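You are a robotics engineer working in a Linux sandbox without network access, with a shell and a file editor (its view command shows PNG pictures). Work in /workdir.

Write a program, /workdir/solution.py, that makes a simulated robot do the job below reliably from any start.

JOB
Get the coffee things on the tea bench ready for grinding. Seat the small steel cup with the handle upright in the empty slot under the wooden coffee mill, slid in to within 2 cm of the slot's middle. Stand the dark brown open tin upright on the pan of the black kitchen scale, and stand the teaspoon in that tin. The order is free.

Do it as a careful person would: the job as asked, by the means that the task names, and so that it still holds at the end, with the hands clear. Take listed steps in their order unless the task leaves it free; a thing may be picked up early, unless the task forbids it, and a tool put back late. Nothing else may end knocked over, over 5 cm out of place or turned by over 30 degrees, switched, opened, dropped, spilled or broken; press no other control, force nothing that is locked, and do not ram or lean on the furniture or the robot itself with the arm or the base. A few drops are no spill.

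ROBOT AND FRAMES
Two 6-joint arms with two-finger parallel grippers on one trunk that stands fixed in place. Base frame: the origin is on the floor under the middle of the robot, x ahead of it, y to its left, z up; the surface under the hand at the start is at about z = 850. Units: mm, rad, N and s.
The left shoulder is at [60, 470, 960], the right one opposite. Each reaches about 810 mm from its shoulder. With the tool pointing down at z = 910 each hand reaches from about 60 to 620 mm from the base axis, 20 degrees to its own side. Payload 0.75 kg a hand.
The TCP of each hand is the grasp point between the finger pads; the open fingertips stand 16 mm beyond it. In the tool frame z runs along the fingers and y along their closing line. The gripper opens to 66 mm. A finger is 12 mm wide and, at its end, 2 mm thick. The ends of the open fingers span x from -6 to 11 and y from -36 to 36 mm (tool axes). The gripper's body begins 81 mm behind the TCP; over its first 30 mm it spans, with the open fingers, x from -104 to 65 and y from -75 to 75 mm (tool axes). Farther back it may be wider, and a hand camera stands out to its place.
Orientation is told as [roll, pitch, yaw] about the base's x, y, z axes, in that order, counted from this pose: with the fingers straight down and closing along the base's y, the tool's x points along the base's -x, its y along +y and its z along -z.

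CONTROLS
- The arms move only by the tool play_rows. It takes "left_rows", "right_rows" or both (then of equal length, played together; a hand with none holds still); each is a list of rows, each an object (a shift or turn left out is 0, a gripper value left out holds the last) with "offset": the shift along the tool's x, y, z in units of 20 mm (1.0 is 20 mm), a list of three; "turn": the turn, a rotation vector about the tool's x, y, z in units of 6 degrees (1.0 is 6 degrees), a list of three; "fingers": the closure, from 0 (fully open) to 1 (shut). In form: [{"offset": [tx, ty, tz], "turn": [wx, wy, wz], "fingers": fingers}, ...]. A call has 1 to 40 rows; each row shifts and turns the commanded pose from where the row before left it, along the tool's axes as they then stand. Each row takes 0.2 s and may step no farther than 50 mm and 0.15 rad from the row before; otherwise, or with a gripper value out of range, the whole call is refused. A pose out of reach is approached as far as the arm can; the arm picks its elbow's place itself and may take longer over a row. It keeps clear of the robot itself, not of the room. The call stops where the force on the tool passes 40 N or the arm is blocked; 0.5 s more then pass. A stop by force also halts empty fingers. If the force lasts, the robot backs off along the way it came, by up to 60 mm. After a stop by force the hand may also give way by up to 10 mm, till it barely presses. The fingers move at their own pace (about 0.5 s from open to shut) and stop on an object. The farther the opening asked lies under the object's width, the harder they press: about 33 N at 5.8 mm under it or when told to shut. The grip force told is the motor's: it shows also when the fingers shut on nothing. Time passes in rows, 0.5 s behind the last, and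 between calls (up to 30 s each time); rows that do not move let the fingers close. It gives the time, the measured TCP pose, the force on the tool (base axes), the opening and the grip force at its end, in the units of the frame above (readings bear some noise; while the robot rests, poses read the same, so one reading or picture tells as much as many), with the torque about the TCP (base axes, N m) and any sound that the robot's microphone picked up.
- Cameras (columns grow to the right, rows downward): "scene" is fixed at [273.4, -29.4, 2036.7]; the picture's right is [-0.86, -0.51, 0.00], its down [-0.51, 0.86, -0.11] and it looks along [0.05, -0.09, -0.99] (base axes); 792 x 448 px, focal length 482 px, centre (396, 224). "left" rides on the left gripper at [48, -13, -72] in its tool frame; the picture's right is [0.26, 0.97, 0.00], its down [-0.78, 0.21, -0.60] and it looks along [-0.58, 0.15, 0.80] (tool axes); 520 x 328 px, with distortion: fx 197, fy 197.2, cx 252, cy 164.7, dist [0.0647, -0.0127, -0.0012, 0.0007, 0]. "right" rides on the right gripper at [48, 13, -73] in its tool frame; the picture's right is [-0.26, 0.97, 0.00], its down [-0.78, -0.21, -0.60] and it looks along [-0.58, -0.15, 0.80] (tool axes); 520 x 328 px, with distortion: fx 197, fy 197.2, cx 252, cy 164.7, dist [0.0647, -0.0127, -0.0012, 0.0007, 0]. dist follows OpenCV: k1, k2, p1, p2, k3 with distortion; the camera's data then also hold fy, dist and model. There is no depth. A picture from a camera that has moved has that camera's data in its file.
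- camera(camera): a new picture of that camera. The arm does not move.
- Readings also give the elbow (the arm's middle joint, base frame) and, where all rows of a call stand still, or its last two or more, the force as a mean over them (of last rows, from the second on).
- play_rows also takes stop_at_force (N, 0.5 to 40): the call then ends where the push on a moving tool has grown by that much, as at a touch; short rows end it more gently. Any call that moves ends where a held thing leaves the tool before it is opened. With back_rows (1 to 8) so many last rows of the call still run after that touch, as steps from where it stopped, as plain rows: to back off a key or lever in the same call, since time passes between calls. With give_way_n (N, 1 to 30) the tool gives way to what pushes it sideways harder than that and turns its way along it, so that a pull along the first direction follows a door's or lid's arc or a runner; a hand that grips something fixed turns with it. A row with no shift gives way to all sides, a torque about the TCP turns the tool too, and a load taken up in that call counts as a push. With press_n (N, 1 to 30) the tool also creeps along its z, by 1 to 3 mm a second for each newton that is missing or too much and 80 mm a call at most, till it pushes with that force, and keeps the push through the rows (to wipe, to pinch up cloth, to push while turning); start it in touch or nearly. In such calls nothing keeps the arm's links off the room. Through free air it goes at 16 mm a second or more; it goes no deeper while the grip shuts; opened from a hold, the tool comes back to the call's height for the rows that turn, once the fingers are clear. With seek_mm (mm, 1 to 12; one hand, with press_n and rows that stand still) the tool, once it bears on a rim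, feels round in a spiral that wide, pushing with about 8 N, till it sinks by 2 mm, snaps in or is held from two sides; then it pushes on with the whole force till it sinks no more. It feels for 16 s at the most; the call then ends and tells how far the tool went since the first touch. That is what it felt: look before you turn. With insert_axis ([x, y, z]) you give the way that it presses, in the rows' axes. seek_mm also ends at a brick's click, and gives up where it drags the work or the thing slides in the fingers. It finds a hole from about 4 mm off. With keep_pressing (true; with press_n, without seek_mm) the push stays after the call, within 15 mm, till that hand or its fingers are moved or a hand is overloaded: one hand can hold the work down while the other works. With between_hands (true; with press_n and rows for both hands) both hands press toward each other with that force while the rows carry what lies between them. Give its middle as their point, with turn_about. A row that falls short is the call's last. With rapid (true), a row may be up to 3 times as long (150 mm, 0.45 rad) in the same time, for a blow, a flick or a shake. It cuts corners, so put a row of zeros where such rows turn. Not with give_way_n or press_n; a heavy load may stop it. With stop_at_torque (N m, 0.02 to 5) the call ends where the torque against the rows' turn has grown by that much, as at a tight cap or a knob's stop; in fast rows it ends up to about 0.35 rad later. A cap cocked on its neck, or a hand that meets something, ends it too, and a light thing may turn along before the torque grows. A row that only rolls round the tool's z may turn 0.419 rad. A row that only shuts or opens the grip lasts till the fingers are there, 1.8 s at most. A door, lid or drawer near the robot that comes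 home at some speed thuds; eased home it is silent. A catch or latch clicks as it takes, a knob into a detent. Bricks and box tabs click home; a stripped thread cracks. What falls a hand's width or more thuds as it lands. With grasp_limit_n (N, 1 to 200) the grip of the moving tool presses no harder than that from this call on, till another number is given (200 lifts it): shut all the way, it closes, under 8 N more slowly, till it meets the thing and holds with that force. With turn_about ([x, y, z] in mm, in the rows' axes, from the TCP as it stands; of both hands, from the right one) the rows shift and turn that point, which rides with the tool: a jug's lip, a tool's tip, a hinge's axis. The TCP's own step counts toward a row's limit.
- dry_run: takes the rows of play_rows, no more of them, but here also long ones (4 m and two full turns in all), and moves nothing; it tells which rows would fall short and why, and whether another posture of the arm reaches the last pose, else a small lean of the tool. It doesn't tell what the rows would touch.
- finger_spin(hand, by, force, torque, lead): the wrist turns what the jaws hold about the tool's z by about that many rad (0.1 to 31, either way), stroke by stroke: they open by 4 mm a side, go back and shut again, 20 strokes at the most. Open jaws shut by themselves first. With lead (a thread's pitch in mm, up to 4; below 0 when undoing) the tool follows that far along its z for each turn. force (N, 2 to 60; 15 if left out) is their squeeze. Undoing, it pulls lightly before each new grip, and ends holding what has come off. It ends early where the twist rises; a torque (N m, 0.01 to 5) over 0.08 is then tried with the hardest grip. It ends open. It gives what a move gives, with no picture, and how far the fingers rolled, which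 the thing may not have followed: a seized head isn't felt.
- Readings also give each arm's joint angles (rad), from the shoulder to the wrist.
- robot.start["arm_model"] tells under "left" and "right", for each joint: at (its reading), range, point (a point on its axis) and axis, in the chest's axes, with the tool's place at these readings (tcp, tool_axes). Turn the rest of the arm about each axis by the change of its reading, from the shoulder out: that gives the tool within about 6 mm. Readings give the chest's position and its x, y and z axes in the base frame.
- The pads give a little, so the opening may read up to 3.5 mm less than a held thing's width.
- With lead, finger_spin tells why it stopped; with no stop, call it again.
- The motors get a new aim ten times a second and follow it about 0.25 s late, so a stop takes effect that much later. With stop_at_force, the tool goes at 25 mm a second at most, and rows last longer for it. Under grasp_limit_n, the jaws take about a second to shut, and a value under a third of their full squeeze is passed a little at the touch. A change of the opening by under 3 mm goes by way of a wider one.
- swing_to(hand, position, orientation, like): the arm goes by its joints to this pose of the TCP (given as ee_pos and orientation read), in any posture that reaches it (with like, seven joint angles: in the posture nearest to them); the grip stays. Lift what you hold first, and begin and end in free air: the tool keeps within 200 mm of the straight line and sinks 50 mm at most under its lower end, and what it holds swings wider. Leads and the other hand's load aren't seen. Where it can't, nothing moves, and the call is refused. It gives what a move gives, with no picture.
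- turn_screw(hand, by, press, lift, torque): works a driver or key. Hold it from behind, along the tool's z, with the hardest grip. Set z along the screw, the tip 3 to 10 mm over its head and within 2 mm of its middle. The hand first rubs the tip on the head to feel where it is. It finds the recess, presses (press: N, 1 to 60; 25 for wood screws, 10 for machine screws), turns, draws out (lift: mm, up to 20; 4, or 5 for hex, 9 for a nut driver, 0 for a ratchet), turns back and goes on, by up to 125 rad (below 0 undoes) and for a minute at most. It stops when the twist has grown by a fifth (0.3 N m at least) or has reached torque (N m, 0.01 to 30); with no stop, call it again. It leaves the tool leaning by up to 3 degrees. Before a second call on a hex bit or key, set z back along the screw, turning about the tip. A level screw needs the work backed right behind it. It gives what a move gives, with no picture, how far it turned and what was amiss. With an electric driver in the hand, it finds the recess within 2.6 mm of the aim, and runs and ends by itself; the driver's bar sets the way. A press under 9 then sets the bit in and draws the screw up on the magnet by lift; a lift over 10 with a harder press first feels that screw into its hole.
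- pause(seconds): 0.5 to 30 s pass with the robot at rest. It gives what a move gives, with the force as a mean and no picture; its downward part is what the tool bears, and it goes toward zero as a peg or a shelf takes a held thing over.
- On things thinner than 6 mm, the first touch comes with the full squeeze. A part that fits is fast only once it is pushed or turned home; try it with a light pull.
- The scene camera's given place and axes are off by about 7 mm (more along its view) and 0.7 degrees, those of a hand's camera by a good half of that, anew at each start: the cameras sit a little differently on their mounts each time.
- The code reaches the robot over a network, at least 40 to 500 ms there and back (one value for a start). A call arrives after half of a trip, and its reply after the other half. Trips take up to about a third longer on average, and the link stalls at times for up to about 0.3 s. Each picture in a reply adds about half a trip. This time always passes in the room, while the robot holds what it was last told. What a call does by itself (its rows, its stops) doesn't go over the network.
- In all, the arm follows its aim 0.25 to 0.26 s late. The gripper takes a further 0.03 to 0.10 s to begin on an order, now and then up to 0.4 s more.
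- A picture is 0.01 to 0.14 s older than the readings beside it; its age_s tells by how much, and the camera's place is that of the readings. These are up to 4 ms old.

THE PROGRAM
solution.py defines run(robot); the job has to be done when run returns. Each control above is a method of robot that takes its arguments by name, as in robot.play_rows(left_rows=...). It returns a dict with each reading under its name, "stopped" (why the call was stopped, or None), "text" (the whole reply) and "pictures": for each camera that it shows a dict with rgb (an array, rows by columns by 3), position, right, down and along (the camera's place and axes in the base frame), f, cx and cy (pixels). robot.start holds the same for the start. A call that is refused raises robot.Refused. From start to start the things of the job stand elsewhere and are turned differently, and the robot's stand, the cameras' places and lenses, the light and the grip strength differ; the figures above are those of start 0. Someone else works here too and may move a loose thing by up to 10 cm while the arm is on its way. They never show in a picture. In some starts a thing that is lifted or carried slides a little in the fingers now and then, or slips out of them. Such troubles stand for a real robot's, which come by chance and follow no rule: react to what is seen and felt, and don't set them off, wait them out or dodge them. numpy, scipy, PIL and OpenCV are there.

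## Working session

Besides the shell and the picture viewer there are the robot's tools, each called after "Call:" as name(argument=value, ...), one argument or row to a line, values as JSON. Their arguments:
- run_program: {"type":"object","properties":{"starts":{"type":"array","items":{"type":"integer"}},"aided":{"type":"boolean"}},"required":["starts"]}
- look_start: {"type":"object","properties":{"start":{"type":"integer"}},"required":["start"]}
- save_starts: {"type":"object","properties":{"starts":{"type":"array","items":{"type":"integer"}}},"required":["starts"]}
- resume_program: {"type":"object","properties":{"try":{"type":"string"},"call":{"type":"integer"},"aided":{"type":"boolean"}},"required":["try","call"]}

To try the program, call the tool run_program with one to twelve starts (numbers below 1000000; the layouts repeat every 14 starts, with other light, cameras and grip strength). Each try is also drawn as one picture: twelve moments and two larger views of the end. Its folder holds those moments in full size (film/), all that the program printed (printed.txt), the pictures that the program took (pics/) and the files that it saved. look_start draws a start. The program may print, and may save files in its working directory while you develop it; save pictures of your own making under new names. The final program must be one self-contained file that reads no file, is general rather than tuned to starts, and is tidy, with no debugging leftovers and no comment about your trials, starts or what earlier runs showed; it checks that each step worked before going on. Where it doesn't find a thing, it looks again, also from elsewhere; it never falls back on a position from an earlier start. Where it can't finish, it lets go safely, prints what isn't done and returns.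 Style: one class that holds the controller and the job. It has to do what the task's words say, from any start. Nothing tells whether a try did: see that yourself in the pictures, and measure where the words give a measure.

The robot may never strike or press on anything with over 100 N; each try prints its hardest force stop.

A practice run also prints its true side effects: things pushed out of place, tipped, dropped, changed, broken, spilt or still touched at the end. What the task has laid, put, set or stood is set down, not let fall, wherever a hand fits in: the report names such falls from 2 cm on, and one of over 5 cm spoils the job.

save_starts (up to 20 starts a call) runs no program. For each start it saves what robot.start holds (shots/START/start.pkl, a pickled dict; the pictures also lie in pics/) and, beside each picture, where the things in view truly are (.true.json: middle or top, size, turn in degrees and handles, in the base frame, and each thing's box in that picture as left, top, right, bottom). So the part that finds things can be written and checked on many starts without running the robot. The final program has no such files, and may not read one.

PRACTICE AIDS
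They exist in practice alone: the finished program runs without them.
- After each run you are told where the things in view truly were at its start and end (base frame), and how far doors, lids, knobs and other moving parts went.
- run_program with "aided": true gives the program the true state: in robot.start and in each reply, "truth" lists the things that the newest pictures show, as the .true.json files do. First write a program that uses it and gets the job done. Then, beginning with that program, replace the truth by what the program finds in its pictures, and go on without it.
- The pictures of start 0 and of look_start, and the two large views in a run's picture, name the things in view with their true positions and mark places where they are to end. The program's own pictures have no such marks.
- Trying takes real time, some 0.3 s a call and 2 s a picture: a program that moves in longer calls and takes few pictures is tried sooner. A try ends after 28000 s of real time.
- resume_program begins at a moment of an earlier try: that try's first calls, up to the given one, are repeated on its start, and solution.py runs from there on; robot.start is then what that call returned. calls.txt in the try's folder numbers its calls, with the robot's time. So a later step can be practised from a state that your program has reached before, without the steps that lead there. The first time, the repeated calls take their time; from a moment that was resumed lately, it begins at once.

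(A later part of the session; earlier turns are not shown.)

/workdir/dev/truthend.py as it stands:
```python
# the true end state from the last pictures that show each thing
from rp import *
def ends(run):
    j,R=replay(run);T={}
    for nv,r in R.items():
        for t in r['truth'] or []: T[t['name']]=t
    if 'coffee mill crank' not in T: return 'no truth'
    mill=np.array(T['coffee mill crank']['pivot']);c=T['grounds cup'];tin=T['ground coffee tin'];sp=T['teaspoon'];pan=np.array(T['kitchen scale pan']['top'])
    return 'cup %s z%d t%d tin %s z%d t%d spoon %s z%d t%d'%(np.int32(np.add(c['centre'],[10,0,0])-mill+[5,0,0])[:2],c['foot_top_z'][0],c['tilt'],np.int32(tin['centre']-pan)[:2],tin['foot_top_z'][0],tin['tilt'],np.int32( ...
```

Call:
run_program(
  starts=[313,314,315,316,317,318,319,320,321,322,323,324],
  aided=true,
)

```text
start 313: the program ran to its end; ended at 264 s after 191 calls; force stops 0; side effects: none; picture: runs/041_start313/film.png
truly, at the start (base frame, mm): grounds cup middle [357.0, -87.0, 878.0], turned -90.0 degrees; ground coffee tin middle [469.0, -382.0, 892.0], turned 85.0 degrees; kitchen scale pan top [683.0, -320.0, 868.0], turned -90.0 degrees; teaspoon middle [354.0, -211.0, 852.0], turned 5.0 degrees; coffee mill crank middle [460.0, 8.0, 1036.0], turned to -0.0 degrees (shut 0.0, open 360.0); kitchen scale tare button middle [579.0, -375.0, 869.0], slid to -0.0 (shut 0.0, open 2.0); guest cup middle [625.0, 470.0, 882.0], turned -90.0 degrees; tea cup middle [610.0, 310.0, 889.0], turned -90.0 degrees
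truly, at the end (base frame, mm): grounds cup middle [447.0, 73.0, 890.0], turned -90.0 degrees; coffee mill cup bay top [455.0, 70.0, 862.0], turned -90.0 degrees; ground coffee tin middle [675.0, -326.0, 910.0], turned 88.0 degrees; teaspoon middle [695.0, -324.0, 929.0], turned -169.0 degrees; coffee mill crank middle [460.0, 8.0, 1036.0], turned to 0.0 degrees (shut 0.0, open 360.0); coffee mill middle [460.0, 70.0, 927.0], turned -90.0 degrees; guest cup middle [625.0, 470.0, 882.0], turned -90.0 degrees; tea cup middle [610.0, 310.0, 889.0], turned -90.0 degrees; bamboo whisk middle [610.0, 55.0, 903.0], turned -90.0 degrees
truly, parts that move: coffee mill crank turns from 0 (shut) to 360 (open) degrees: -0 at the start, -0 to -0 on the way, 0 at the end; kitchen scale tare button slides from 0 (shut) to 2 (open) mm: -0 at the start, -0 to -0 on the way, -0 at the end; green tea button slides from 0 (shut) to 3 (open) mm: -0 at the start, -0 to -0 on the way, -0 at the end; kettle switch turns from 0 (shut) to 14 (open) degrees: 0 at the start, 0 to 0 on the way, 0 at the end; kettle lid turns from 0 (shut) to 82 (open) degrees: -0 at the start, -0 to -0 on the way, -0 at the end; tea chest top drawer slides from 0 (shut) to 416 (open) mm: 0 at the start, 0 to 0 on the way, 0 at the end; tea chest second drawer slides from 0 (shut) to 416 (open) mm: 0 at the start, 0 to 0 on the way, 0 at the end
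The coffee things are ready.

start 314: the program ran to its end; ended at 297 s after 180 calls; force stops 0; side effects: none; picture: runs/041_start314/film.png
truly, at the start (base frame, mm): grounds cup middle [496.0, -142.0, 878.0], turned -90.0 degrees; ground coffee tin middle [486.0, -281.0, 892.0], turned 126.0 degrees; kitchen scale pan top [683.0, -320.0, 868.0], turned -90.0 degrees; teaspoon middle [349.0, -297.0, 852.0], turned 132.0 degrees; coffee mill crank middle [460.0, 8.0, 1036.0], turned to -0.0 degrees (shut 0.0, open 360.0); kitchen scale tare button middle [579.0, -375.0, 869.0], slid to -0.0 (shut 0.0, open 2.0); guest cup middle [625.0, 470.0, 882.0], turned -90.0 degrees; tea cup middle [610.0, 310.0, 889.0], turned -90.0 degrees
truly, at the end (base frame, mm): grounds cup middle [447.0, 73.0, 890.0], turned -90.0 degrees; coffee mill cup bay top [455.0, 70.0, 862.0], turned -90.0 degrees; ground coffee tin middle [686.0, -323.0, 910.0], turned 114.0 degrees; teaspoon middle [702.0, -319.0, 927.0], turned -165.0 degrees; coffee mill crank middle [460.0, 8.0, 1036.0], turned to 0.0 degrees (shut 0.0, open 360.0); coffee mill middle [460.0, 70.0, 927.0], turned -90.0 degrees; guest cup middle [625.0, 470.0, 882.0], turned -90.0 degrees; tea cup middle [610.0, 310.0, 889.0], turned -90.0 degrees; bamboo whisk middle [610.0, 55.0, 903.0], turned -90.0 degrees
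truly, parts that move: coffee mill crank turns from 0 (shut) to 360 (open) degrees: -0 at the start, -0 to -0 on the way, 0 at the end; kitchen scale tare button slides from 0 (shut) to 2 (open) mm: -0 at the start, -0 to -0 on the way, -0 at the end; green tea button slides from 0 (shut) to 3 (open) mm: -0 at the start, -0 to -0 on the way, -0 at the end; kettle switch turns from 0 (shut) to 14 (open) degrees: 0 at the start, 0 to 0 on the way, 0 at the end; kettle lid turns from 0 (shut) to 82 (open) degrees: -0 at the start, -0 to -0 on the way, -0 at the end
The coffee things are ready.

start 315: the program ran to its end; ended at 344 s after 191 calls; force stops 0; side effects: none; picture: runs/041_start315/film.png
truly, at the start (base frame, mm): grounds cup middle [418.0, -63.0, 878.0], turned -90.0 degrees; ground coffee tin middle [477.0, -268.0, 892.0], turned -103.0 degrees; kitchen scale pan top [683.0, -320.0, 868.0], turned -90.0 degrees; teaspoon middle [376.0, -236.0, 852.0], turned 81.0 degrees; coffee mill crank middle [460.0, 8.0, 1036.0], turned to -0.0 degrees (shut 0.0, open 360.0); guest cup middle [625.0, 470.0, 882.0], turned -90.0 degrees; guest cup middle [625.0, 610.0, 882.0], turned -90.0 degrees; kitchen scale tare button middle [579.0, -375.0, 869.0], slid to -0.0 (shut 0.0, open 2.0); serving tray middle [685.0, 540.0, 859.0], turned -90.0 degrees; tea cup middle [710.0, 310.0, 889.0], turned -90.0 degrees; wooden saucer middle [735.0, 470.0, 863.0], turned -90.0 degrees; coffee mill middle [460.0, 70.0, 927.0], turned -90.0 degrees; kitchen scale middle [665.0, -320.0, 859.0], turned -90.0 degrees; wooden saucer middle [735.0, 610.0, 863.0], turned -90.0 degrees; matcha bowl middle [630.0, 170.0, 885.0], turned -90.0 degrees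; table cloth middle [645.0, -103.0, 851.0], its own corners [[561.0, -19.0, 851.0], [565.0, -184.0, 852.0], [721.0, -185.0, 851.0], [717.0, -19.0, 853.0]], 100% lying open
truly, at the end (base frame, mm): grounds cup middle [449.0, 73.0, 890.0], turned -89.0 degrees; coffee mill cup bay top [455.0, 70.0, 862.0], turned -90.0 degrees; ground coffee tin middle [677.0, -322.0, 910.0], turned -120.0 degrees; teaspoon middle [694.0, -317.0, 928.0], turned -164.0 degrees; coffee mill crank middle [460.0, 8.0, 1036.0], turned to -0.0 degrees (shut 0.0, open 360.0); guest cup middle [625.0, 470.0, 882.0], turned -90.0 degrees; coffee mill middle [460.0, 70.0, 927.0], turned -90.0 degrees; tea cup middle [610.0, 310.0, 889.0], turned -90.0 degrees; guest cup middle [625.0, 610.0, 882.0], turned -90.0 degrees; serving tray middle [685.0, 540.0, 859.0], turned -90.0 degrees; tea cup middle [710.0, 310.0, 889.0], turned -90.0 degrees; wooden saucer middle [735.0, 470.0, 863.0], turned -90.0 degrees; wooden saucer middle [735.0, 610.0, 863.0], turned -90.0 degrees; matcha bowl middle [630.0, 170.0, 885.0], turned -90.0 degrees
truly, parts that move: coffee mill crank turns from 0 (shut) to 360 (open) degrees: -0 at the start, -0 to -0 on the way, -0 at the end; kitchen scale tare button slides from 0 (shut) to 2 (open) mm: -0 at the start, -0 to -0 on the way, -0 at the end; kettle switch turns from 0 (shut) to 14 (open) degrees: 0 at the start, 0 to 0 on the way, 0 at the end; kettle lid turns from 0 (shut) to 82 (open) degrees: -0 at the start, -0 to -0 on the way, -0 at the end; tea chest top drawer slides from 0 (shut) to 416 (open) mm: 0 at the start, 0 to 0 on the way, 0 at the end
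The coffee things are ready.

start 316: the program ran to its end; ended at 310 s after 189 calls; force stops 0; side effects: none; picture: runs/041_start316/film.png
truly, at the start (base frame, mm): grounds cup middle [506.0, -81.0, 878.0], turned -90.0 degrees; ground coffee tin middle [450.0, -232.0, 892.0], turned 105.0 degrees; kitchen scale pan top [683.0, -320.0, 868.0], turned -90.0 degrees; teaspoon middle [417.0, -354.0, 852.0], turned 72.0 degrees; coffee mill crank middle [460.0, 8.0, 1036.0], turned to -0.0 degrees (shut 0.0, open 360.0); guest cup middle [625.0, 470.0, 882.0], turned -90.0 degrees; tea cup middle [610.0, 310.0, 889.0], turned -90.0 degrees; guest cup middle [625.0, 610.0, 882.0], turned -90.0 degrees; kitchen scale tare button middle [579.0, -375.0, 869.0], slid to -0.0 (shut 0.0, open 2.0); serving tray middle [685.0, 540.0, 859.0], turned -90.0 degrees; coffee mill middle [460.0, 70.0, 927.0], turned -90.0 degrees; tea cup middle [710.0, 310.0, 889.0], turned -90.0 degrees; wooden saucer middle [735.0, 470.0, 863.0], turned -90.0 degrees; kitchen scale middle [665.0, -320.0, 859.0], turned -90.0 degrees; table cloth middle [645.0, -104.0, 851.0], its own corners [[561.0, -19.0, 851.0], [565.0, -184.0, 852.0], [721.0, -185.0, 851.0], [717.0, -19.0, 853.0]], 100% lying open; wooden saucer middle [735.0, 610.0, 863.0], turned -90.0 degrees
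truly, at the end (base frame, mm): grounds cup middle [447.0, 74.0, 890.0], turned -89.0 degrees; coffee mill cup bay top [455.0, 70.0, 862.0], turned -90.0 degrees; ground coffee tin middle [675.0, -323.0, 910.0], turned 87.0 degrees; kitchen scale pan top [683.0, -320.0, 868.0], turned -90.0 degrees; teaspoon middle [693.0, -321.0, 928.0], turned -167.0 degrees; coffee mill crank middle [460.0, 8.0, 1036.0], turned to 0.0 degrees (shut 0.0, open 360.0); guest cup middle [625.0, 470.0, 882.0], turned -90.0 degrees; coffee mill middle [460.0, 70.0, 927.0], turned -90.0 degrees; tea cup middle [610.0, 310.0, 889.0], turned -90.0 degrees; guest cup middle [625.0, 610.0, 882.0], turned -90.0 degrees; serving tray middle [685.0, 540.0, 859.0], turned -90.0 degrees; tea cup middle [710.0, 310.0, 889.0], turned -90.0 degrees; wooden saucer middle [735.0, 470.0, 863.0], turned -90.0 degrees; wooden saucer middle [735.0, 610.0, 863.0], turned -90.0 degrees; matcha bowl middle [630.0, 170.0, 885.0], turned -90.0 degrees; bamboo whisk middle [610.0, 55.0, 903.0], turned -90.0 degrees
truly, parts that move: coffee mill crank turns from 0 (shut) to 360 (open) degrees: -0 at the start, -0 to -0 on the way, 0 at the end; kitchen scale tare button slides from 0 (shut) to 2 (open) mm: -0 at the start, -0 to -0 on the way, -0 at the end; kettle switch turns from 0 (shut) to 14 (open) degrees: 0 at the start, 0 to 0 on the way, 0 at the end; kettle lid turns from 0 (shut) to 82 (open) degrees: -0 at the start, -0 to -0 on the way, -0 at the end
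The coffee things are ready.

start 317: the program ran to its end; ended at 301 s after 179 calls; force stops 0; side effects: none; picture: runs/041_start317/film.png
truly, at the start (base frame, mm): grounds cup middle [321.0, -44.0, 878.0], turned -90.0 degrees; ground coffee tin middle [493.0, -300.0, 892.0], turned 75.0 degrees; kitchen scale pan top [683.0, -320.0, 868.0], turned -90.0 degrees; teaspoon middle [335.0, -369.0, 852.0], turned -9.0 degrees; coffee mill crank middle [460.0, 8.0, 1036.0], turned to -0.0 degrees (shut 0.0, open 360.0); kitchen scale tare button middle [579.0, -375.0, 869.0], slid to -0.0 (shut 0.0, open 2.0); guest cup middle [625.0, 470.0, 882.0], turned -90.0 degrees; tea cup middle [610.0, 310.0, 889.0], turned -90.0 degrees
truly, at the end (base frame, mm): grounds cup middle [448.0, 69.0, 890.0], turned -91.0 degrees; coffee mill cup bay top [455.0, 70.0, 862.0], turned -90.0 degrees; ground coffee tin middle [687.0, -320.0, 910.0], turned 61.0 degrees; kitchen scale pan top [683.0, -320.0, 868.0], turned -90.0 degrees; teaspoon middle [700.0, -316.0, 925.0], turned -165.0 degrees; coffee mill crank middle [460.0, 8.0, 1036.0], turned to 0.0 degrees (shut 0.0, open 360.0); coffee mill middle [460.0, 70.0, 927.0], turned -90.0 degrees; guest cup middle [625.0, 470.0, 882.0], turned -90.0 degrees; tea cup middle [610.0, 310.0, 889.0], turned -90.0 degrees
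truly, parts that move: coffee mill crank turns from 0 (shut) to 360 (open) degrees: -0 at the start, -0 to -0 on the way, 0 at the end; kitchen scale tare button slides from 0 (shut) to 2 (open) mm: -0 at the start, -0 to -0 on the way, -0 at the end; kettle switch turns from 0 (shut) to 14 (open) degrees: 0 at the start, 0 to 0 on the way, 0 at the end; tea chest top drawer slides from 0 (shut) to 416 (open) mm: 0 at the start, 0 to 0 on the way, 0 at the end; kettle lid turns from 0 (shut) to 82 (open) degrees: -0 at the start, -0 to -0 on the way, -0 at the end; tea chest second drawer slides from 0 (shut) to 416 (open) mm: 0 at the start, 0 to 0 on the way, 0 at the end
The coffee things are ready.

start 318: the program ran to its end; ended at 340 s after 226 calls; force stops 0; side effects: none; picture: runs/041_start318/film.png
truly, at the start (base frame, mm): grounds cup middle [319.0, -65.0, 878.0], turned -90.0 degrees; ground coffee tin middle [431.0, -283.0, 892.0], turned 75.0 degrees; kitchen scale pan top [633.0, -320.0, 868.0], turned -90.0 degrees; teaspoon middle [397.0, -197.0, 852.0], turned -172.0 degrees; guest cup middle [575.0, 470.0, 882.0], turned -90.0 degrees; kitchen scale tare button middle [529.0, -375.0, 869.0], slid to -0.0 (shut 0.0, open 2.0); tea cup middle [560.0, 310.0, 889.0], turned -90.0 degrees; guest cup middle [575.0, 610.0, 882.0], turned -90.0 degrees; serving tray middle [635.0, 540.0, 859.0], turned -90.0 degrees; wooden saucer middle [685.0, 470.0, 863.0], turned -90.0 degrees; kitchen scale middle [615.0, -320.0, 859.0], turned -90.0 degrees; tea cup middle [660.0, 310.0, 889.0], turned -90.0 degrees; wooden saucer middle [685.0, 610.0, 863.0], turned -90.0 degrees; matcha bowl middle [580.0, 170.0, 885.0],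 turned -90.0 degrees
truly, at the end (base frame, mm): grounds cup middle [398.0, 73.0, 890.0], turned -91.0 degrees; coffee mill cup bay top [405.0, 70.0, 862.0], turned -90.0 degrees; ground coffee tin middle [628.0, -316.0, 910.0], turned 61.0 degrees; teaspoon middle [638.0, -312.0, 923.0], turned -165.0 degrees; coffee mill crank middle [410.0, 8.0, 1036.0], turned to 0.0 degrees (shut 0.0, open 360.0); guest cup middle [575.0, 470.0, 882.0], turned -90.0 degrees; coffee mill middle [410.0, 70.0, 927.0], turned -90.0 degrees; tea cup middle [560.0, 310.0, 889.0], turned -90.0 degrees; guest cup middle [575.0, 610.0, 882.0], turned -90.0 degrees; serving tray middle [635.0, 540.0, 859.0], turned -90.0 degrees; wooden saucer middle [685.0, 470.0, 863.0], turned -90.0 degrees; tea cup middle [660.0, 310.0, 889.0], turned -90.0 degrees; wooden saucer middle [685.0, 610.0, 863.0], turned -90.0 degrees; bamboo whisk middle [560.0, 55.0, 903.0], turned -90.0 degrees; matcha bowl middle [580.0, 170.0, 885.0], turned -90.0 degrees
truly, parts that move: kitchen scale tare button slides from 0 (shut) to 2 (open) mm: -0 at the start, -0 to -0 on the way, -0 at the end; coffee mill crank turns from 0 (shut) to 360 (open) degrees: -0 at the start, -0 to -0 on the way, 0 at the end; kettle switch turns from 0 (shut) to 14 (open) degrees: 0 at the start, 0 to 0 on the way, 0 at the end; tea chest top drawer slides from 0 (shut) to 416 (open) mm: 0 at the start, 0 to 0 on the way, 0 at the end; kettle lid turns from 0 (shut) to 82 (open) degrees: -0 at the start, -0 to -0 on the way, -0 at the end
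With the cup, the cup is not where it was.
With the cup, the hand cannot get at the cup.
The coffee things are ready.

start 319: the program ran to its end; ended at 279 s after 180 calls; force stops 0; side effects: none; picture: runs/041_start319/film.png
truly, at the start (base frame, mm): grounds cup middle [508.0, -86.0, 878.0], turned -90.0 degrees; ground coffee tin middle [520.0, -185.0, 892.0], turned 5.0 degrees; kitchen scale pan top [683.0, -320.0, 868.0], turned -90.0 degrees; teaspoon middle [330.0, -251.0, 852.0], turned -168.0 degrees; kitchen scale tare button middle [579.0, -375.0, 869.0], slid to -0.0 (shut 0.0, open 2.0); guest cup middle [625.0, 470.0, 882.0], turned -90.0 degrees; tea cup middle [610.0, 310.0, 889.0], turned -90.0 degrees; guest cup middle [625.0, 610.0, 882.0], turned -90.0 degrees; kitchen scale middle [665.0, -320.0, 859.0], turned -90.0 degrees; serving tray middle [685.0, 540.0, 859.0], turned -90.0 degrees; coffee mill crank middle [460.0, 8.0, 1036.0], turned to -0.0 degrees (shut 0.0, open 360.0); tea cup middle [710.0, 310.0, 889.0], turned -90.0 degrees; wooden saucer middle [735.0, 470.0, 863.0], turned -90.0 degrees; wooden saucer middle [735.0, 610.0, 863.0], turned -90.0 degrees; matcha bowl middle [630.0, 170.0, 885.0], turned -90.0 degrees
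truly, at the end (base frame, mm): grounds cup middle [448.0, 72.0, 890.0], turned -90.0 degrees; coffee mill cup bay top [455.0, 70.0, 862.0], turned -90.0 degrees; ground coffee tin middle [678.0, -325.0, 910.0], turned -24.0 degrees; teaspoon middle [696.0, -318.0, 930.0], turned -157.0 degrees; coffee mill crank middle [460.0, 8.0, 1036.0], turned to 0.0 degrees (shut 0.0, open 360.0); guest cup middle [625.0, 470.0, 882.0], turned -90.0 degrees; coffee mill middle [460.0, 70.0, 927.0], turned -90.0 degrees; tea cup middle [610.0, 310.0, 889.0], turned -90.0 degrees; guest cup middle [625.0, 610.0, 882.0], turned -90.0 degrees; serving tray middle [685.0, 540.0, 859.0], turned -90.0 degrees; tea cup middle [710.0, 310.0, 889.0], turned -90.0 degrees; wooden saucer middle [735.0, 470.0, 863.0], turned -90.0 degrees; wooden saucer middle [735.0, 610.0, 863.0], turned -90.0 degrees; matcha bowl middle [630.0, 170.0, 885.0], turned -90.0 degrees; bamboo whisk middle [610.0, 55.0, 903.0], turned -90.0 degrees
truly, parts that move: kitchen scale tare button slides from 0 (shut) to 2 (open) mm: -0 at the start, -0 to -0 on the way, -0 at the end; coffee mill crank turns from 0 (shut) to 360 (open) degrees: -0 at the start, -0 to -0 on the way, 0 at the end; kettle switch turns from 0 (shut) to 14 (open) degrees: 0 at the start, 0 to 0 on the way, 0 at the end; tea chest top drawer slides from 0 (shut) to 416 (open) mm: 0 at the start, 0 to 0 on the way, 0 at the end; kettle lid turns from 0 (shut) to 82 (open) degrees: -0 at the start, -0 to -0 on the way, -0 at the end
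The coffee things are ready.

start 320: the program ran to its end; ended at 298 s after 216 calls; force stops 0; side effects: none; picture: runs/041_start320/film.png
truly, at the start (base frame, mm): grounds cup middle [448.0, -125.0, 878.0], turned -90.0 degrees; ground coffee tin middle [467.0, -269.0, 892.0], turned 177.0 degrees; kitchen scale pan top [683.0, -370.0, 868.0], turned -90.0 degrees; teaspoon middle [355.0, -284.0, 852.0], turned 130.0 degrees; coffee mill crank middle [460.0, -42.0, 1036.0], turned to -0.0 degrees (shut 0.0, open 360.0); guest cup middle [625.0, 420.0, 882.0], turned -90.0 degrees; guest cup middle [625.0, 560.0, 882.0], turned -90.0 degrees
truly, at the end (base frame, mm): grounds cup middle [450.0, 23.0, 890.0], turned -89.0 degrees; ground coffee tin middle [681.0, -371.0, 910.0], turned -171.0 degrees; teaspoon middle [695.0, -369.0, 925.0], turned -172.0 degrees; coffee mill crank middle [460.0, -42.0, 1036.0], turned to -0.0 degrees (shut 0.0, open 360.0); coffee mill middle [460.0, 20.0, 927.0], turned -90.0 degrees; guest cup middle [625.0, 420.0, 882.0], turned -90.0 degrees; bamboo whisk middle [610.0, 5.0, 903.0], turned -90.0 degrees; guest cup middle [625.0, 560.0, 882.0], turned -90.0 degrees
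truly, parts that move: coffee mill crank turns from 0 (shut) to 360 (open) degrees: -0 at the start, -0 to -0 on the way, -0 at the end; green tea button slides from 0 (shut) to 3 (open) mm: -0 at the start, -0 to -0 on the way, -0 at the end; kitchen scale tare button slides from 0 (shut) to 2 (open) mm: -0 at the start, -0 to -0 on the way, -0 at the end; kettle switch turns from 0 (shut) to 14 (open) degrees: 0 at the start, 0 to 0 on the way, 0 at the end; kettle lid turns from 0 (shut) to 82 (open) degrees: -0 at the start, -0 to -0 on the way, -0 at the end
With the tin, it slipped out of the fingers.
The coffee things are ready.

start 321: the program ran to its end; ended at 317 s after 185 calls; force stops 0; side effects: none; picture: runs/041_start321/film.png
truly, at the start (base frame, mm): grounds cup middle [378.0, -89.0, 878.0], turned -90.0 degrees; ground coffee tin middle [491.0, -242.0, 892.0], turned -160.0 degrees; kitchen scale pan top [683.0, -320.0, 868.0], turned -90.0 degrees; teaspoon middle [475.0, -414.0, 852.0], turned -18.0 degrees; coffee mill crank middle [460.0, 8.0, 1036.0], turned to -0.0 degrees (shut 0.0, open 360.0); kitchen scale tare button middle [579.0, -375.0, 869.0], slid to -0.0 (shut 0.0, open 2.0); guest cup middle [625.0, 470.0, 882.0], turned -90.0 degrees; tea cup middle [610.0, 310.0, 889.0], turned -90.0 degrees; guest cup middle [625.0, 610.0, 882.0], turned -90.0 degrees
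truly, at the end (base frame, mm): grounds cup middle [449.0, 73.0, 890.0], turned -90.0 degrees; coffee mill cup bay top [455.0, 70.0, 862.0], turned -90.0 degrees; ground coffee tin middle [677.0, -322.0, 910.0], turned -180.0 degrees; teaspoon middle [689.0, -319.0, 925.0], turned -167.0 degrees; coffee mill crank middle [460.0, 8.0, 1036.0], turned to 0.0 degrees (shut 0.0, open 360.0); coffee mill middle [460.0, 70.0, 927.0], turned -90.0 degrees; guest cup middle [625.0, 470.0, 882.0], turned -90.0 degrees; bamboo whisk middle [610.0, 55.0, 903.0], turned -90.0 degrees; tea cup middle [610.0, 310.0, 889.0], turned -90.0 degrees; guest cup middle [625.0, 610.0, 882.0], turned -90.0 degrees
truly, parts that move: coffee mill crank turns from 0 (shut) to 360 (open) degrees: -0 at the start, -0 to -0 on the way, 0 at the end; kitchen scale tare button slides from 0 (shut) to 2 (open) mm: -0 at the start, -0 to -0 on the way, -0 at the end; green tea button slides from 0 (shut) to 3 (open) mm: -0 at the start, -0 to -0 on the way, -0 at the end; kettle switch turns from 0 (shut) to 14 (open) degrees: 0 at the start, 0 to 0 on the way, 0 at the end; kettle lid turns from 0 (shut) to 82 (open) degrees: -0 at the start, -0 to -0 on the way, -0 at the end; tea chest top drawer slides from 0 (shut) to 416 (open) mm: 0 at the start, 0 to 0 on the way, 0 at the end
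The coffee things are ready.

start 322: the program ran to its end; ended at 340 s after 178 calls; force stops 0; side effects: none; picture: runs/041_start322/film.png
truly, at the start (base frame, mm): grounds cup middle [406.0, -58.0, 878.0], turned -90.0 degrees; ground coffee tin middle [369.0, -245.0, 892.0], turned 56.0 degrees; kitchen scale pan top [633.0, -320.0, 868.0], turned -90.0 degrees; teaspoon middle [388.0, -334.0, 852.0], turned -16.0 degrees; kitchen scale tare button middle [529.0, -375.0, 869.0], slid to -0.0 (shut 0.0, open 2.0); coffee mill crank middle [410.0, 8.0, 1036.0], turned to -0.0 degrees (shut 0.0, open 360.0); guest cup middle [575.0, 470.0, 882.0], turned -90.0 degrees; kitchen scale middle [615.0, -320.0, 859.0], turned -90.0 degrees; tea cup middle [560.0, 310.0, 889.0], turned -90.0 degrees; guest cup middle [575.0, 610.0, 882.0], turned -90.0 degrees
truly, at the end (base frame, mm): grounds cup middle [399.0, 69.0, 890.0], turned -90.0 degrees; coffee mill cup bay top [405.0, 70.0, 862.0], turned -90.0 degrees; ground coffee tin middle [640.0, -321.0, 910.0], turned 29.0 degrees; teaspoon middle [652.0, -318.0, 925.0], turned -167.0 degrees; coffee mill crank middle [410.0, 8.0, 1036.0], turned to -0.0 degrees (shut 0.0, open 360.0); coffee mill middle [410.0, 70.0, 927.0], turned -90.0 degrees; guest cup middle [575.0, 470.0, 882.0], turned -90.0 degrees; bamboo whisk middle [560.0, 55.0, 903.0], turned -90.0 degrees; tea cup middle [560.0, 310.0, 889.0], turned -90.0 degrees; guest cup middle [575.0, 610.0, 882.0], turned -90.0 degrees
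truly, parts that move: kitchen scale tare button slides from 0 (shut) to 2 (open) mm: -0 at the start, -0 to -0 on the way, -0 at the end; coffee mill crank turns from 0 (shut) to 360 (open) degrees: -0 at the start, -0 to -0 on the way, -0 at the end; tea chest top drawer slides from 0 (shut) to 416 (open) mm: 0 at the start, 0 to 0 on the way, 0 at the end; kettle switch turns from 0 (shut) to 14 (open) degrees: 0 at the start, 0 to 0 on the way, 0 at the end; kettle lid turns from 0 (shut) to 82 (open) degrees: -0 at the start, -0 to -0 on the way, -0 at the end; tea chest second drawer slides from 0 (shut) to 416 (open) mm: 0 at the start, 0 to 0 on the way, 0 at the end
The coffee things are ready.

start 323: the program ran to its end; ended at 354 s after 202 calls; force stops 0; side effects: none; picture: runs/041_start323/film.png
truly, at the start (base frame, mm): grounds cup middle [419.0, -81.0, 878.0], turned -90.0 degrees; ground coffee tin middle [376.0, -248.0, 892.0], turned 108.0 degrees; kitchen scale pan top [683.0, -320.0, 868.0], turned -90.0 degrees; teaspoon middle [352.0, -389.0, 852.0], turned -18.0 degrees; guest cup middle [625.0, 470.0, 882.0], turned -90.0 degrees; tea cup middle [610.0, 310.0, 889.0], turned -90.0 degrees; guest cup middle [625.0, 610.0, 882.0], turned -90.0 degrees; coffee mill crank middle [460.0, 8.0, 1036.0], turned to -0.0 degrees (shut 0.0, open 360.0); kitchen scale tare button middle [579.0, -375.0, 869.0], slid to -0.0 (shut 0.0, open 2.0); serving tray middle [685.0, 540.0, 859.0], turned -90.0 degrees; tea cup middle [710.0, 310.0, 889.0], turned -90.0 degrees; wooden saucer middle [735.0, 470.0, 863.0], turned -90.0 degrees; kitchen scale middle [665.0, -320.0, 859.0], turned -90.0 degrees; wooden saucer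 middle [735.0, 610.0, 863.0], turned -90.0 degrees; matcha bowl middle [630.0, 170.0, 885.0], turned -90.0 degrees
truly, at the end (base frame, mm): grounds cup middle [450.0, 71.0, 890.0], turned -90.0 degrees; coffee mill cup bay top [455.0, 70.0, 862.0], turned -90.0 degrees; ground coffee tin middle [682.0, -324.0, 910.0], turned 87.0 degrees; teaspoon middle [700.0, -323.0, 928.0], turned -166.0 degrees; coffee mill crank middle [460.0, 8.0, 1036.0], turned to 0.0 degrees (shut 0.0, open 360.0); guest cup middle [625.0, 470.0, 882.0], turned -90.0 degrees; coffee mill middle [460.0, 70.0, 927.0], turned -90.0 degrees; tea cup middle [610.0, 310.0, 889.0], turned -90.0 degrees; guest cup middle [625.0, 610.0, 882.0], turned -90.0 degrees; serving tray middle [685.0, 540.0, 859.0], turned -90.0 degrees; tea cup middle [710.0, 310.0, 889.0], turned -90.0 degrees; wooden saucer middle [735.0, 470.0, 863.0], turned -90.0 degrees; wooden saucer middle [735.0, 610.0, 863.0], turned -90.0 degrees; matcha bowl middle [630.0, 170.0, 885.0], turned -90.0 degrees
truly, parts that move: coffee mill crank turns from 0 (shut) to 360 (open) degrees: -0 at the start, -0 to -0 on the way, 0 at the end; kitchen scale tare button slides from 0 (shut) to 2 (open) mm: -0 at the start, -0 to -0 on the way, -0 at the end; green tea button slides from 0 (shut) to 3 (open) mm: -0 at the start, -0 to -0 on the way, -0 at the end; kettle switch turns from 0 (shut) to 14 (open) degrees: 0 at the start, 0 to 0 on the way, 0 at the end; kettle lid turns from 0 (shut) to 82 (open) degrees: -0 at the start, -0 to -0 on the way, -0 at the end
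The coffee things are ready.

start 324: the program ran to its end; ended at 265 s after 184 calls; force stops 0; side effects: none; picture: runs/041_start324/film.png
truly, at the start (base frame, mm): grounds cup middle [440.0, -207.0, 878.0], turned -90.0 degrees; ground coffee tin middle [435.0, -358.0, 892.0], turned 15.0 degrees; kitchen scale pan top [633.0, -320.0, 868.0], turned -90.0 degrees; teaspoon middle [336.0, -384.0, 852.0], turned 81.0 degrees; guest cup middle [575.0, 470.0, 882.0], turned -90.0 degrees; kitchen scale tare button middle [529.0, -375.0, 869.0], slid to -0.0 (shut 0.0, open 2.0); tea cup middle [560.0, 310.0, 889.0], turned -90.0 degrees; guest cup middle [575.0, 610.0, 882.0], turned -90.0 degrees; coffee mill crank middle [410.0, 8.0, 1036.0], turned to -0.0 degrees (shut 0.0, open 360.0)
truly, at the end (base frame, mm): grounds cup middle [398.0, 73.0, 890.0], turned -90.0 degrees; coffee mill cup bay top [405.0, 70.0, 862.0], turned -90.0 degrees; ground coffee tin middle [629.0, -324.0, 910.0], turned 13.0 degrees; kitchen scale pan top [633.0, -320.0, 868.0], turned -90.0 degrees; teaspoon middle [644.0, -320.0, 926.0], turned -165.0 degrees; coffee mill crank middle [410.0, 8.0, 1036.0], turned to 0.0 degrees (shut 0.0, open 360.0); coffee mill middle [410.0, 70.0, 927.0], turned -90.0 degrees; guest cup middle [575.0, 470.0, 882.0], turned -90.0 degrees; bamboo whisk middle [560.0, 55.0, 903.0], turned -90.0 degrees; tea cup middle [560.0, 310.0, 889.0], turned -90.0 degrees; guest cup middle [575.0, 610.0, 882.0], turned -90.0 degrees
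truly, parts that move: kitchen scale tare button slides from 0 (shut) to 2 (open) mm: -0 at the start, -0 to -0 on the way, -0 at the end; coffee mill crank turns from 0 (shut) to 360 (open) degrees: -0 at the start, -0 to -0 on the way, 0 at the end; green tea button slides from 0 (shut) to 3 (open) mm: -0 at the start, -0 to -0 on the way, -0 at the end; kettle switch turns from 0 (shut) to 14 (open) degrees: 0 at the start, 0 to 0 on the way, 0 at the end; kettle lid turns from 0 (shut) to 82 (open) degrees: -0 at the start, -0 to -0 on the way, -0 at the end
The coffee things are ready.
```

```bash
cd /workdir/dev; export OMP_NUM_THREADS=1 OPENBLAS_NUM_THREADS=1; python3 rep.py '041_start318' '041_start320' | cut -c1-520; grep -n "find\|== \|see cup" /workdir/runs/041_start318/dev.txt | sed -n '8,48p' | cut -c1-190
```

```text
041_start318 w4.2 | v7:tinH q0.68 OK d8.6 | td-1.4/13>-1.6/4 | v14:cup q0.51 no d21.0 | RECOVER | RECOVER | w19.4 | td2.6/5>1.4/3 | td-5.7/11>-5.7/6 | w8.4 | v38:spoonH q0.74 OK d8.7 | td7.7/4>7.1/-1 | Fmax 26@79 | q4 0.0
    end cup [3 3] z862 t0 tin [-5  4] z868 t0 spoon [10  4] z923 t56
    low tin 0.69@6 scale 0.76@7 tinH 0.64@9 mill 0.76@28 cup 0.62@42 cupH 0.79@32 spoon 0.59@37 spoonH 0.73@39
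041_start320 w4.0 | v7:tinH q0.63 OK d9.1 | v7:: the held thing left the tool; the commanded pose is now the mea | RECOVER | w3.6 | td-1.4/13>-1.4/1 | w19.2 | td0.4/6>-0.4/4 | td-0.3/14>-0.3/10 | w8.0 | td3.5/4>3.4/-2 | Fmax 27@168 | q4 0.0
    end cup [5 3] z862 t0 tin [-2 -1] z868 t0 spoon [14  2] z925 t58
    low tin 0.65@6 scale 0.68@7 tinH 0.63@7 mill 0.72@25 cup 0.70@39 cupH 0.82@23 spoon 0.62@32 spoonH 0.71@36
30:18 == deliver_tin
35:21 == carry
45:40 == let_go
48:43 == inspect tin
55:48 == see_to cup
56:48 == fetch_cup
69:62   see cup  q 0.77 OK slack 2.5 moved 5.3 at [341 -73 850] hd -4 tilt 0.0 dq [-1.1 0.1 0.4 -3.4 -0.4 1.0] [0.77]
72:65   see cup  q 0.51 no slack 10 moved 21.0 at [341 -73 850] hd -4 tilt 0.0 dq [-1.1 0.1 0.4 -3.4 -0.4 1.0] [0.51 0.50]
73:65 == recover cup
74:65 == let_go
77:68 == fetch_cup
81:72   find cup True [437 -85 850] hd -2 like [0.68 0.41 0.33 0.33 0.31 0.28] q [0.74 0.74 0.33 0.33 0.32 0.30 0.23 0.27 0.41 0.47 0.36 0.45 0.48 0.37 0.35 0.30 0.36 0.32]
85:77   find cup True [448 -95 850] hd -174 like [1.00] q [0.58 0.58 0.66]
94:85 == recover cup
95:85 == let_go
98:88 == fetch_cup
102:93   find cup True [437 -85 850] hd -2 like [0.75 0.62 0.40 0.36 0.33 0.33] q [0.58 0.58 0.62 0.74 0.76 0.36 0.38 0.36 0.36 0.44 0.47 0.38 0.30 0.45 0.47 0.36]
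114:106   see cup  q 0.73 OK slack 2.5 moved 5.4 at [435 -85 850] hd -4 tilt 0.0 dq [-1.3 0.0 0.3 -3.2 -0.8 0.7] [0.73]
117:108   see cup  q 0.77 OK slack 2.5 moved 3.2 at [435 -85 850] hd -6 tilt 0.0 dq [-1.2 -0.0 0.1 -3.5 -0.6 0.9] [0.77]
120:111   see cup  q 0.69 OK slack 10 moved 0.9 at [435 -85 850] hd -6 tilt 0.0 dq [-1.2 0.1 0.1 -3.5 -0.6 0.9] [0.69 0.69]
123:114   see cup  q 0.81 OK slack 2.5 moved 1.2 at [435 -86 850] hd -6 tilt 0.0 dq [-1.3 -0.1 0.0 -3.4 -0.6 0.8] [0.81]
125:116 == deliver_cup
128:119   see cup held q 0.83 OK slack 2.5 moved 1.8 at [434 -87 874] hd -6 tilt 0.8 dq [-1.3 -0.1 0.0 -3.4 -0.6 0.8] [0.83]
129:119 == carry
133:123   see cup held q 0.86 OK slack 2.5 moved 1.2 at [299 58 884] hd -1 tilt 1.4 dq [-1.3 -0.1 0.0 -3.4 -0.6 0.8] [0.86]
137:125   see cup held q 0.80 OK slack 2.5 moved 0.5 at [306 65 876] hd -1 tilt 0.4 dq [-1.2 -0.0 -0.0 -3.2 -0.6 1.1] [0.80]
141:127   see cup held q 0.90 OK slack 2.5 moved 0.5 at [333 66 874] hd -2 tilt 0.1 dq [-1.2 -0.0 -0.0 -3.2 -0.6 1.0] [0.90]
145:129   see cup held q 0.86 OK slack 2.5 moved 0.2 at [362 63 872] hd -2 tilt 0.4 dq [-1.2 0.0 0.1 -3.3 -0.5 1.0] [0.86]
149:131   see cup held q 0.83 OK slack 2.5 moved 1.0 at [392 62 872] hd -1 tilt 1.4 dq [-1.2 0.1 0.1 -3.3 -0.5 1.0] [0.83]
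153:133   see cup held q 0.79 OK slack 2.5 moved 0.2 at [423 60 868] hd -2 tilt 0.9 dq [-1.1 0.0 0.1 -3.3 -0.4 0.9] [0.79]
156:139 == let_go
159:142 == inspect cup
164:145   see cup  q 0.66 OK slack 25 moved 1.4 at [425 62 862] hd 0 tilt 0.0 dq [-1.2 0.1 0.1 -3.2 -0.3 1.0] [0.66 0.67 0.67]
165:145 == see_to spoon
166:145 == fetch_spoon
184:177 == deliver_spoon
199:200 == let_go
203:204 == inspect tin
211:210 == see_to tin
212:210 == inspect tin
217:212 == see_to cup
```

```bash
cd /workdir/runs/041_start318; sed -n '66,96p' dev.txt | cut -c1-170; cat /workdir/dev/m.py
```

```text
58 go [277 64 1125] calls 2 err [-0.2 0.9 -1.2] [-0.2 -0.2 -0.1] F [2 2 -7] w 46.0 t 93 q45 [-1.02 1.51]
61 go [230 -75 977] calls 2 err [0.4 -2.1 -3.8] [-0.6 0.0 -0.0] F [-2 -14 -2] w 46.0 t 99 q45 [-0.62 1.20]
62 PIC v13 right
62   see cup  q 0.77 OK slack 2.5 moved 5.3 at [341 -73 850] hd -4 tilt 0.0 dq [-1.1 0.1 0.4 -3.4 -0.4 1.0] [0.77]
64 go [248 -67 932] calls 2 err [1.4 1.0 0.5] [0.4 -0.1 -0.3] F [1 1 5] w 46.0 t 102 q45 [-1.03 1.27]
65 PIC v14 right
65   see cup  q 0.51 no slack 10 moved 21.0 at [341 -73 850] hd -4 tilt 0.0 dq [-1.1 0.1 0.4 -3.4 -0.4 1.0] [0.51 0.50]
65 == recover cup
65 == let_go
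66 fingers 46.0 -> 46.0 grip 0.0
68 go [249 -67 1002] calls 2 err [-0.2 1.2 -0.2] [-0.1 0.1 0.0] F [1 0 -8] w 46.0 t 107 q45 [-0.99 1.37]
68 == fetch_cup
69 go [249 -66 1125] calls 1 err [-1.1 -0.2 -0.5] [-0.0 -0.1 -0.3] F [0 2 -7] w 46.0 t 109 q45 [-0.96 1.57]
71 go [280 -490 1120] calls 1 err [-1.3 -0.6 0.2] [1.0 0.5 -0.1] F [9 -2 9] w 46.0 t 117 q45 [0.08 1.80]
72 PIC v15 scene
72   find cup True [437 -85 850] hd -2 like [0.68 0.41 0.33 0.33 0.31 0.28] q [0.74 0.74 0.33 0.33 0.32 0.30 0.23 0.27 0.41 0.47 0.36 0.45 0.48 0.37 0.35 0.30 0.36 0.32]
73 fingers 66.0 -> 66.1 grip 0.1
76 go [373 -122 1085] calls 2 err [0.5 -0.4 -2.1] [0.1 0.2 -0.0] F [14 17 10] w 66.1 t 131 q45 [0.06 1.69]
77 PIC v16 right
77   find cup True [448 -95 850] hd -174 like [1.00] q [0.58 0.58 0.66]
79 go [379 -125 1125] calls 2 err [0.4 -0.3 1.8] [0.1 -0.1 0.0] F [-13 -17 -15] w 66.1 t 134 q45 [0.06 1.88]
81 go [257 66 960] calls 1 err [-0.3 1.8 1.5] [0.2 -0.9 0.5] F [-1 3 5] w 66.1 t 140 q45 [-0.96 1.43]
82 PIC v17 right
82   see mill  q 0.85 OK slack 2.5 moved 9.2 at [427 64 850] hd -1 tilt 0.1 dq [-0.8 -0.1 0.7 -3.8 -0.8 1.5] [0.85]
83 go [277 66 920] calls 1 err [-1.1 -0.8 -0.2] [0.2 0.7 -0.1] F [-2 3 5] w 66.1 t 142 q45 [-0.98 1.35]
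84 PIC v18 right
84   see mill  q 0.92 OK slack 2.5 moved 0.6 at [427 63 850] hd -1 tilt 0.1 dq [-0.8 -0.1 0.6 -3.8 -0.7 1.4] [0.92]
85 fingers 46 -> 46.0 grip 0.0
85 == recover cup
85 == let_go
86 fingers 46.0 -> 46.0 grip 0.2
import sys,glob,cv2,numpy as np
sys.path.insert(0,'/workdir/dev');import vis
# m.py run cols scale v1 v2-v5 ...
d=glob.glob('/workdir/runs/'+sys.argv[1])[0];ids=[]
for a in sys.argv[4:]:
    a=[int(x) for x in a.split('-')];ids+=range(a[0],a[-1]+1)
ims=[]
for i in ids:
    im=cv2.imread(d+'/v%03d.jpg'%i)
    if im is None: continue
    im=im[...,::-1]
    if im.shape[1]>600: im=im[448-328:448+328,792-520:792+520];im=cv2.resize(im,None,fx=.5,fy=.5,interpolation=cv2.INTER_AREA)
    ims.append(cv2.resize(im,None,fx=float(sys.argv[3]),fy=float(sys.argv[3]),interpolation=cv2.INTER_AREA if float(sys.argv[3])<1 else cv2.INTER_CUBIC))
vis.grid(ims,int(sys.argv[2]),'/tmp/a.png')
```

```bash
cd /workdir/dev; python3 m.py 041_start318 2 1.2 13 14 16 17
```

```text
(no output)
```

View /tmp/a.png

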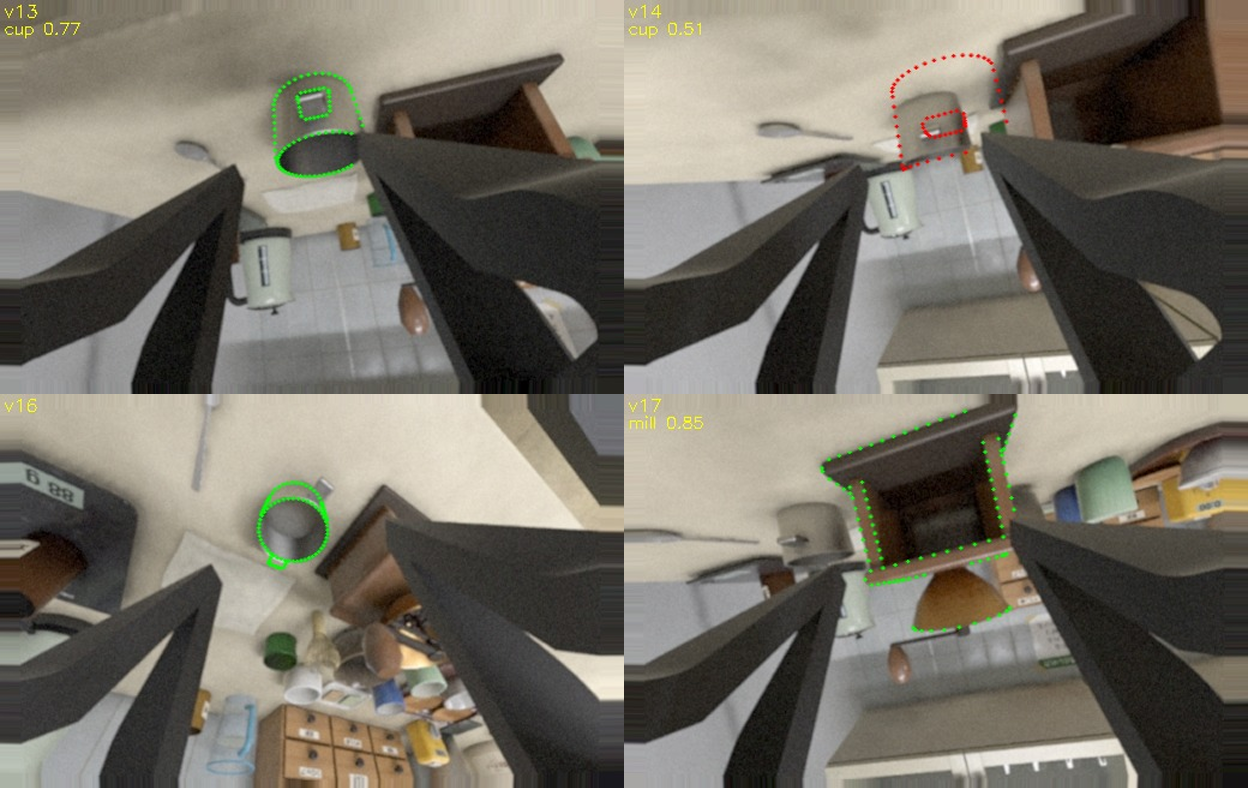

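```bash
cd /workdir/dev; cat rp.py; cat lib.py | head -40; grep -l "find cup True.*like \[1.00\]" ../runs/*/dev.txt | while read f; do echo $f $(grep "find cup.*like \[1.00\]" $f | cut -c1-90); done
```

```text
from lib import *
def replay(run):
    R=pickle.load(open(glob.glob('/workdir/runs/%s/recs.pkl'%run)[0],'rb'))
    return CoffeeJob(SimpleNamespace(start=R['start'])),{r['nv']:r for r in R['recs']}
def restore(j,r,f):
    j.joints=r['joints'];j.opening=r['opening'];j.things=dict(f['things']);j.held=f['held'];j.state=f['state'].copy();j.spread=f['spread'].copy()
    v=j.take(r['camera'],{'pictures':{r['camera']:r['pic']},'right_joint angles':np.insert(r['joints'],2,0),'right_gripper_width':r['opening'],'right_wrist_force':[0,0,0]});j.state=f['state'].copy();j.spread=f['spread'].copy();return v
def refit(j,v,f,slacks=None):
    keep=j.fit;box=[]
    j.fit=lambda *a:(box.append(keep(*a)),box[-1])[1]
    j.observe(v,f['name'],9,*(slacks or f.get('slacks') or [f['slack']]));j.fit=keep;return max(box,key=lambda b:b[0])
if __name__=='__main__':
    ims=[];sc=float(sys.argv[2])
    for a in sys.argv[3:]:
        run,nv,k,*box=a.split(':');j,R=replay(run);r=R[int(nv)];f=r['fits'][int(k)];v=restore(j,r,f)
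        q,state,_=refit(j,v,f);img=canvas(v,sc);c=overlay(j,v,f['name'],state,img,sc);print(a,f['name'],'old %.2f new %.2f'%(f['q'],q))
        w,h=(np.array(eval(box[0])) if box else np.array([220,170]))*sc/2;c=np.array([260,100]) if c is None else c
        x,y=int(max(0,c[0]*sc-w)),int(max(0,c[1]*sc-h));ims.append(img[y:y+int(2*h),x:x+int(2*w)])
    vis.grid(ims,int(sys.argv[1]),'/tmp/a.png')
import sys,time,glob,pickle,os
sys.path.insert(0,'/workdir/dev')
_src=''.join(open('/workdir/dev/'+f).read()+'\n' for f in('p1_head.py','p2_core.py','p3_job.py') if os.path.exists('/workdir/dev/'+f))
exec(compile(_src,'sol','exec'))
import vis
from ex import truth
np.set_printoptions(linewidth=200,suppress=True,precision=2)
SH=sorted(int(f.split('/')[3]) for f in glob.glob('/workdir/shots/*/start.pkl'))
def truths(st):
    pan=np.array(truth(st,'kitchen scale pan')['top'])
    return dict(scale=pan-[18,0,18],mill=pan+[-223,390,-18],tin=np.array(truth(st,'ground coffee tin')['centre']),cup=np.add(truth(st,'grounds cup')['centre'],[10,0,0]),spoon=np.array(truth(st,'teaspoon')['centre']))
def canvas(v,sc=2,gam=0.7):
    return cv2.resize(np.uint8(255*(v.rgb/255)**gam),None,fx=sc,fy=sc,interpolation=cv2.INTER_CUBIC)
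def overlay(j,v,name,state,img,sc=2,col=(0,255,0)):
    seen=j.visible_edges(v,name,state)
    if seen is None: return None
    for p in seen.pixels: cv2.circle(img,tuple(np.int32(((p+0.5)*sc-0.5)*16)),16,col,-1,cv2.LINE_AA,4)
    return seen.pixels.mean(0)
../runs/026_start38/dev.txt 80 find cup True [336 -69 850] hd -1 like [1.00] q [0.66 0.74]
../runs/027_start201/dev.txt 112 find cup True [425 -133 850] hd -0 like [1.00] q [0.62]
../runs/029_start212/dev.txt 82 find cup True [465 -212 850] hd -0 like [1.00] q [0.68 0.70]
../runs/029_start213/dev.txt 79 find cup True [334 -121 850] hd 3 like [1.00] q [0.67]
../runs/029_start219/dev.txt 93 find cup True [327 -33 850] hd 0 like [1.00] q [0.81]
../runs/029_start220/dev.txt 80 find cup True [342 -73 850] hd -2 like [1.00] q [0.73]
../runs/029_start223/dev.txt 123 find cup True [389 -87 850] hd 0 like [1.00] q [0.69]
../runs/030_start223/dev.txt 118 find cup True [392 -88 850] hd 0 like [1.00] q [0.70 0.70 0.65] 231 find cup True [391 -84 850] hd -3 like [1.00] q [0.68 0.68 0.66 0.61]
../runs/033_start223/dev.txt 89 find cup True [329 -70 850] hd 4 like [1.00] q [0.71 0.71 0.66]
../runs/033_start225/dev.txt 85 find cup True [452 -86 850] hd -2 like [1.00] q [0.66 0.70 0.65]
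../runs/041_start318/dev.txt 77 find cup True [448 -95 850] hd -174 like [1.00] q [0.58 0.58 0.66]
```

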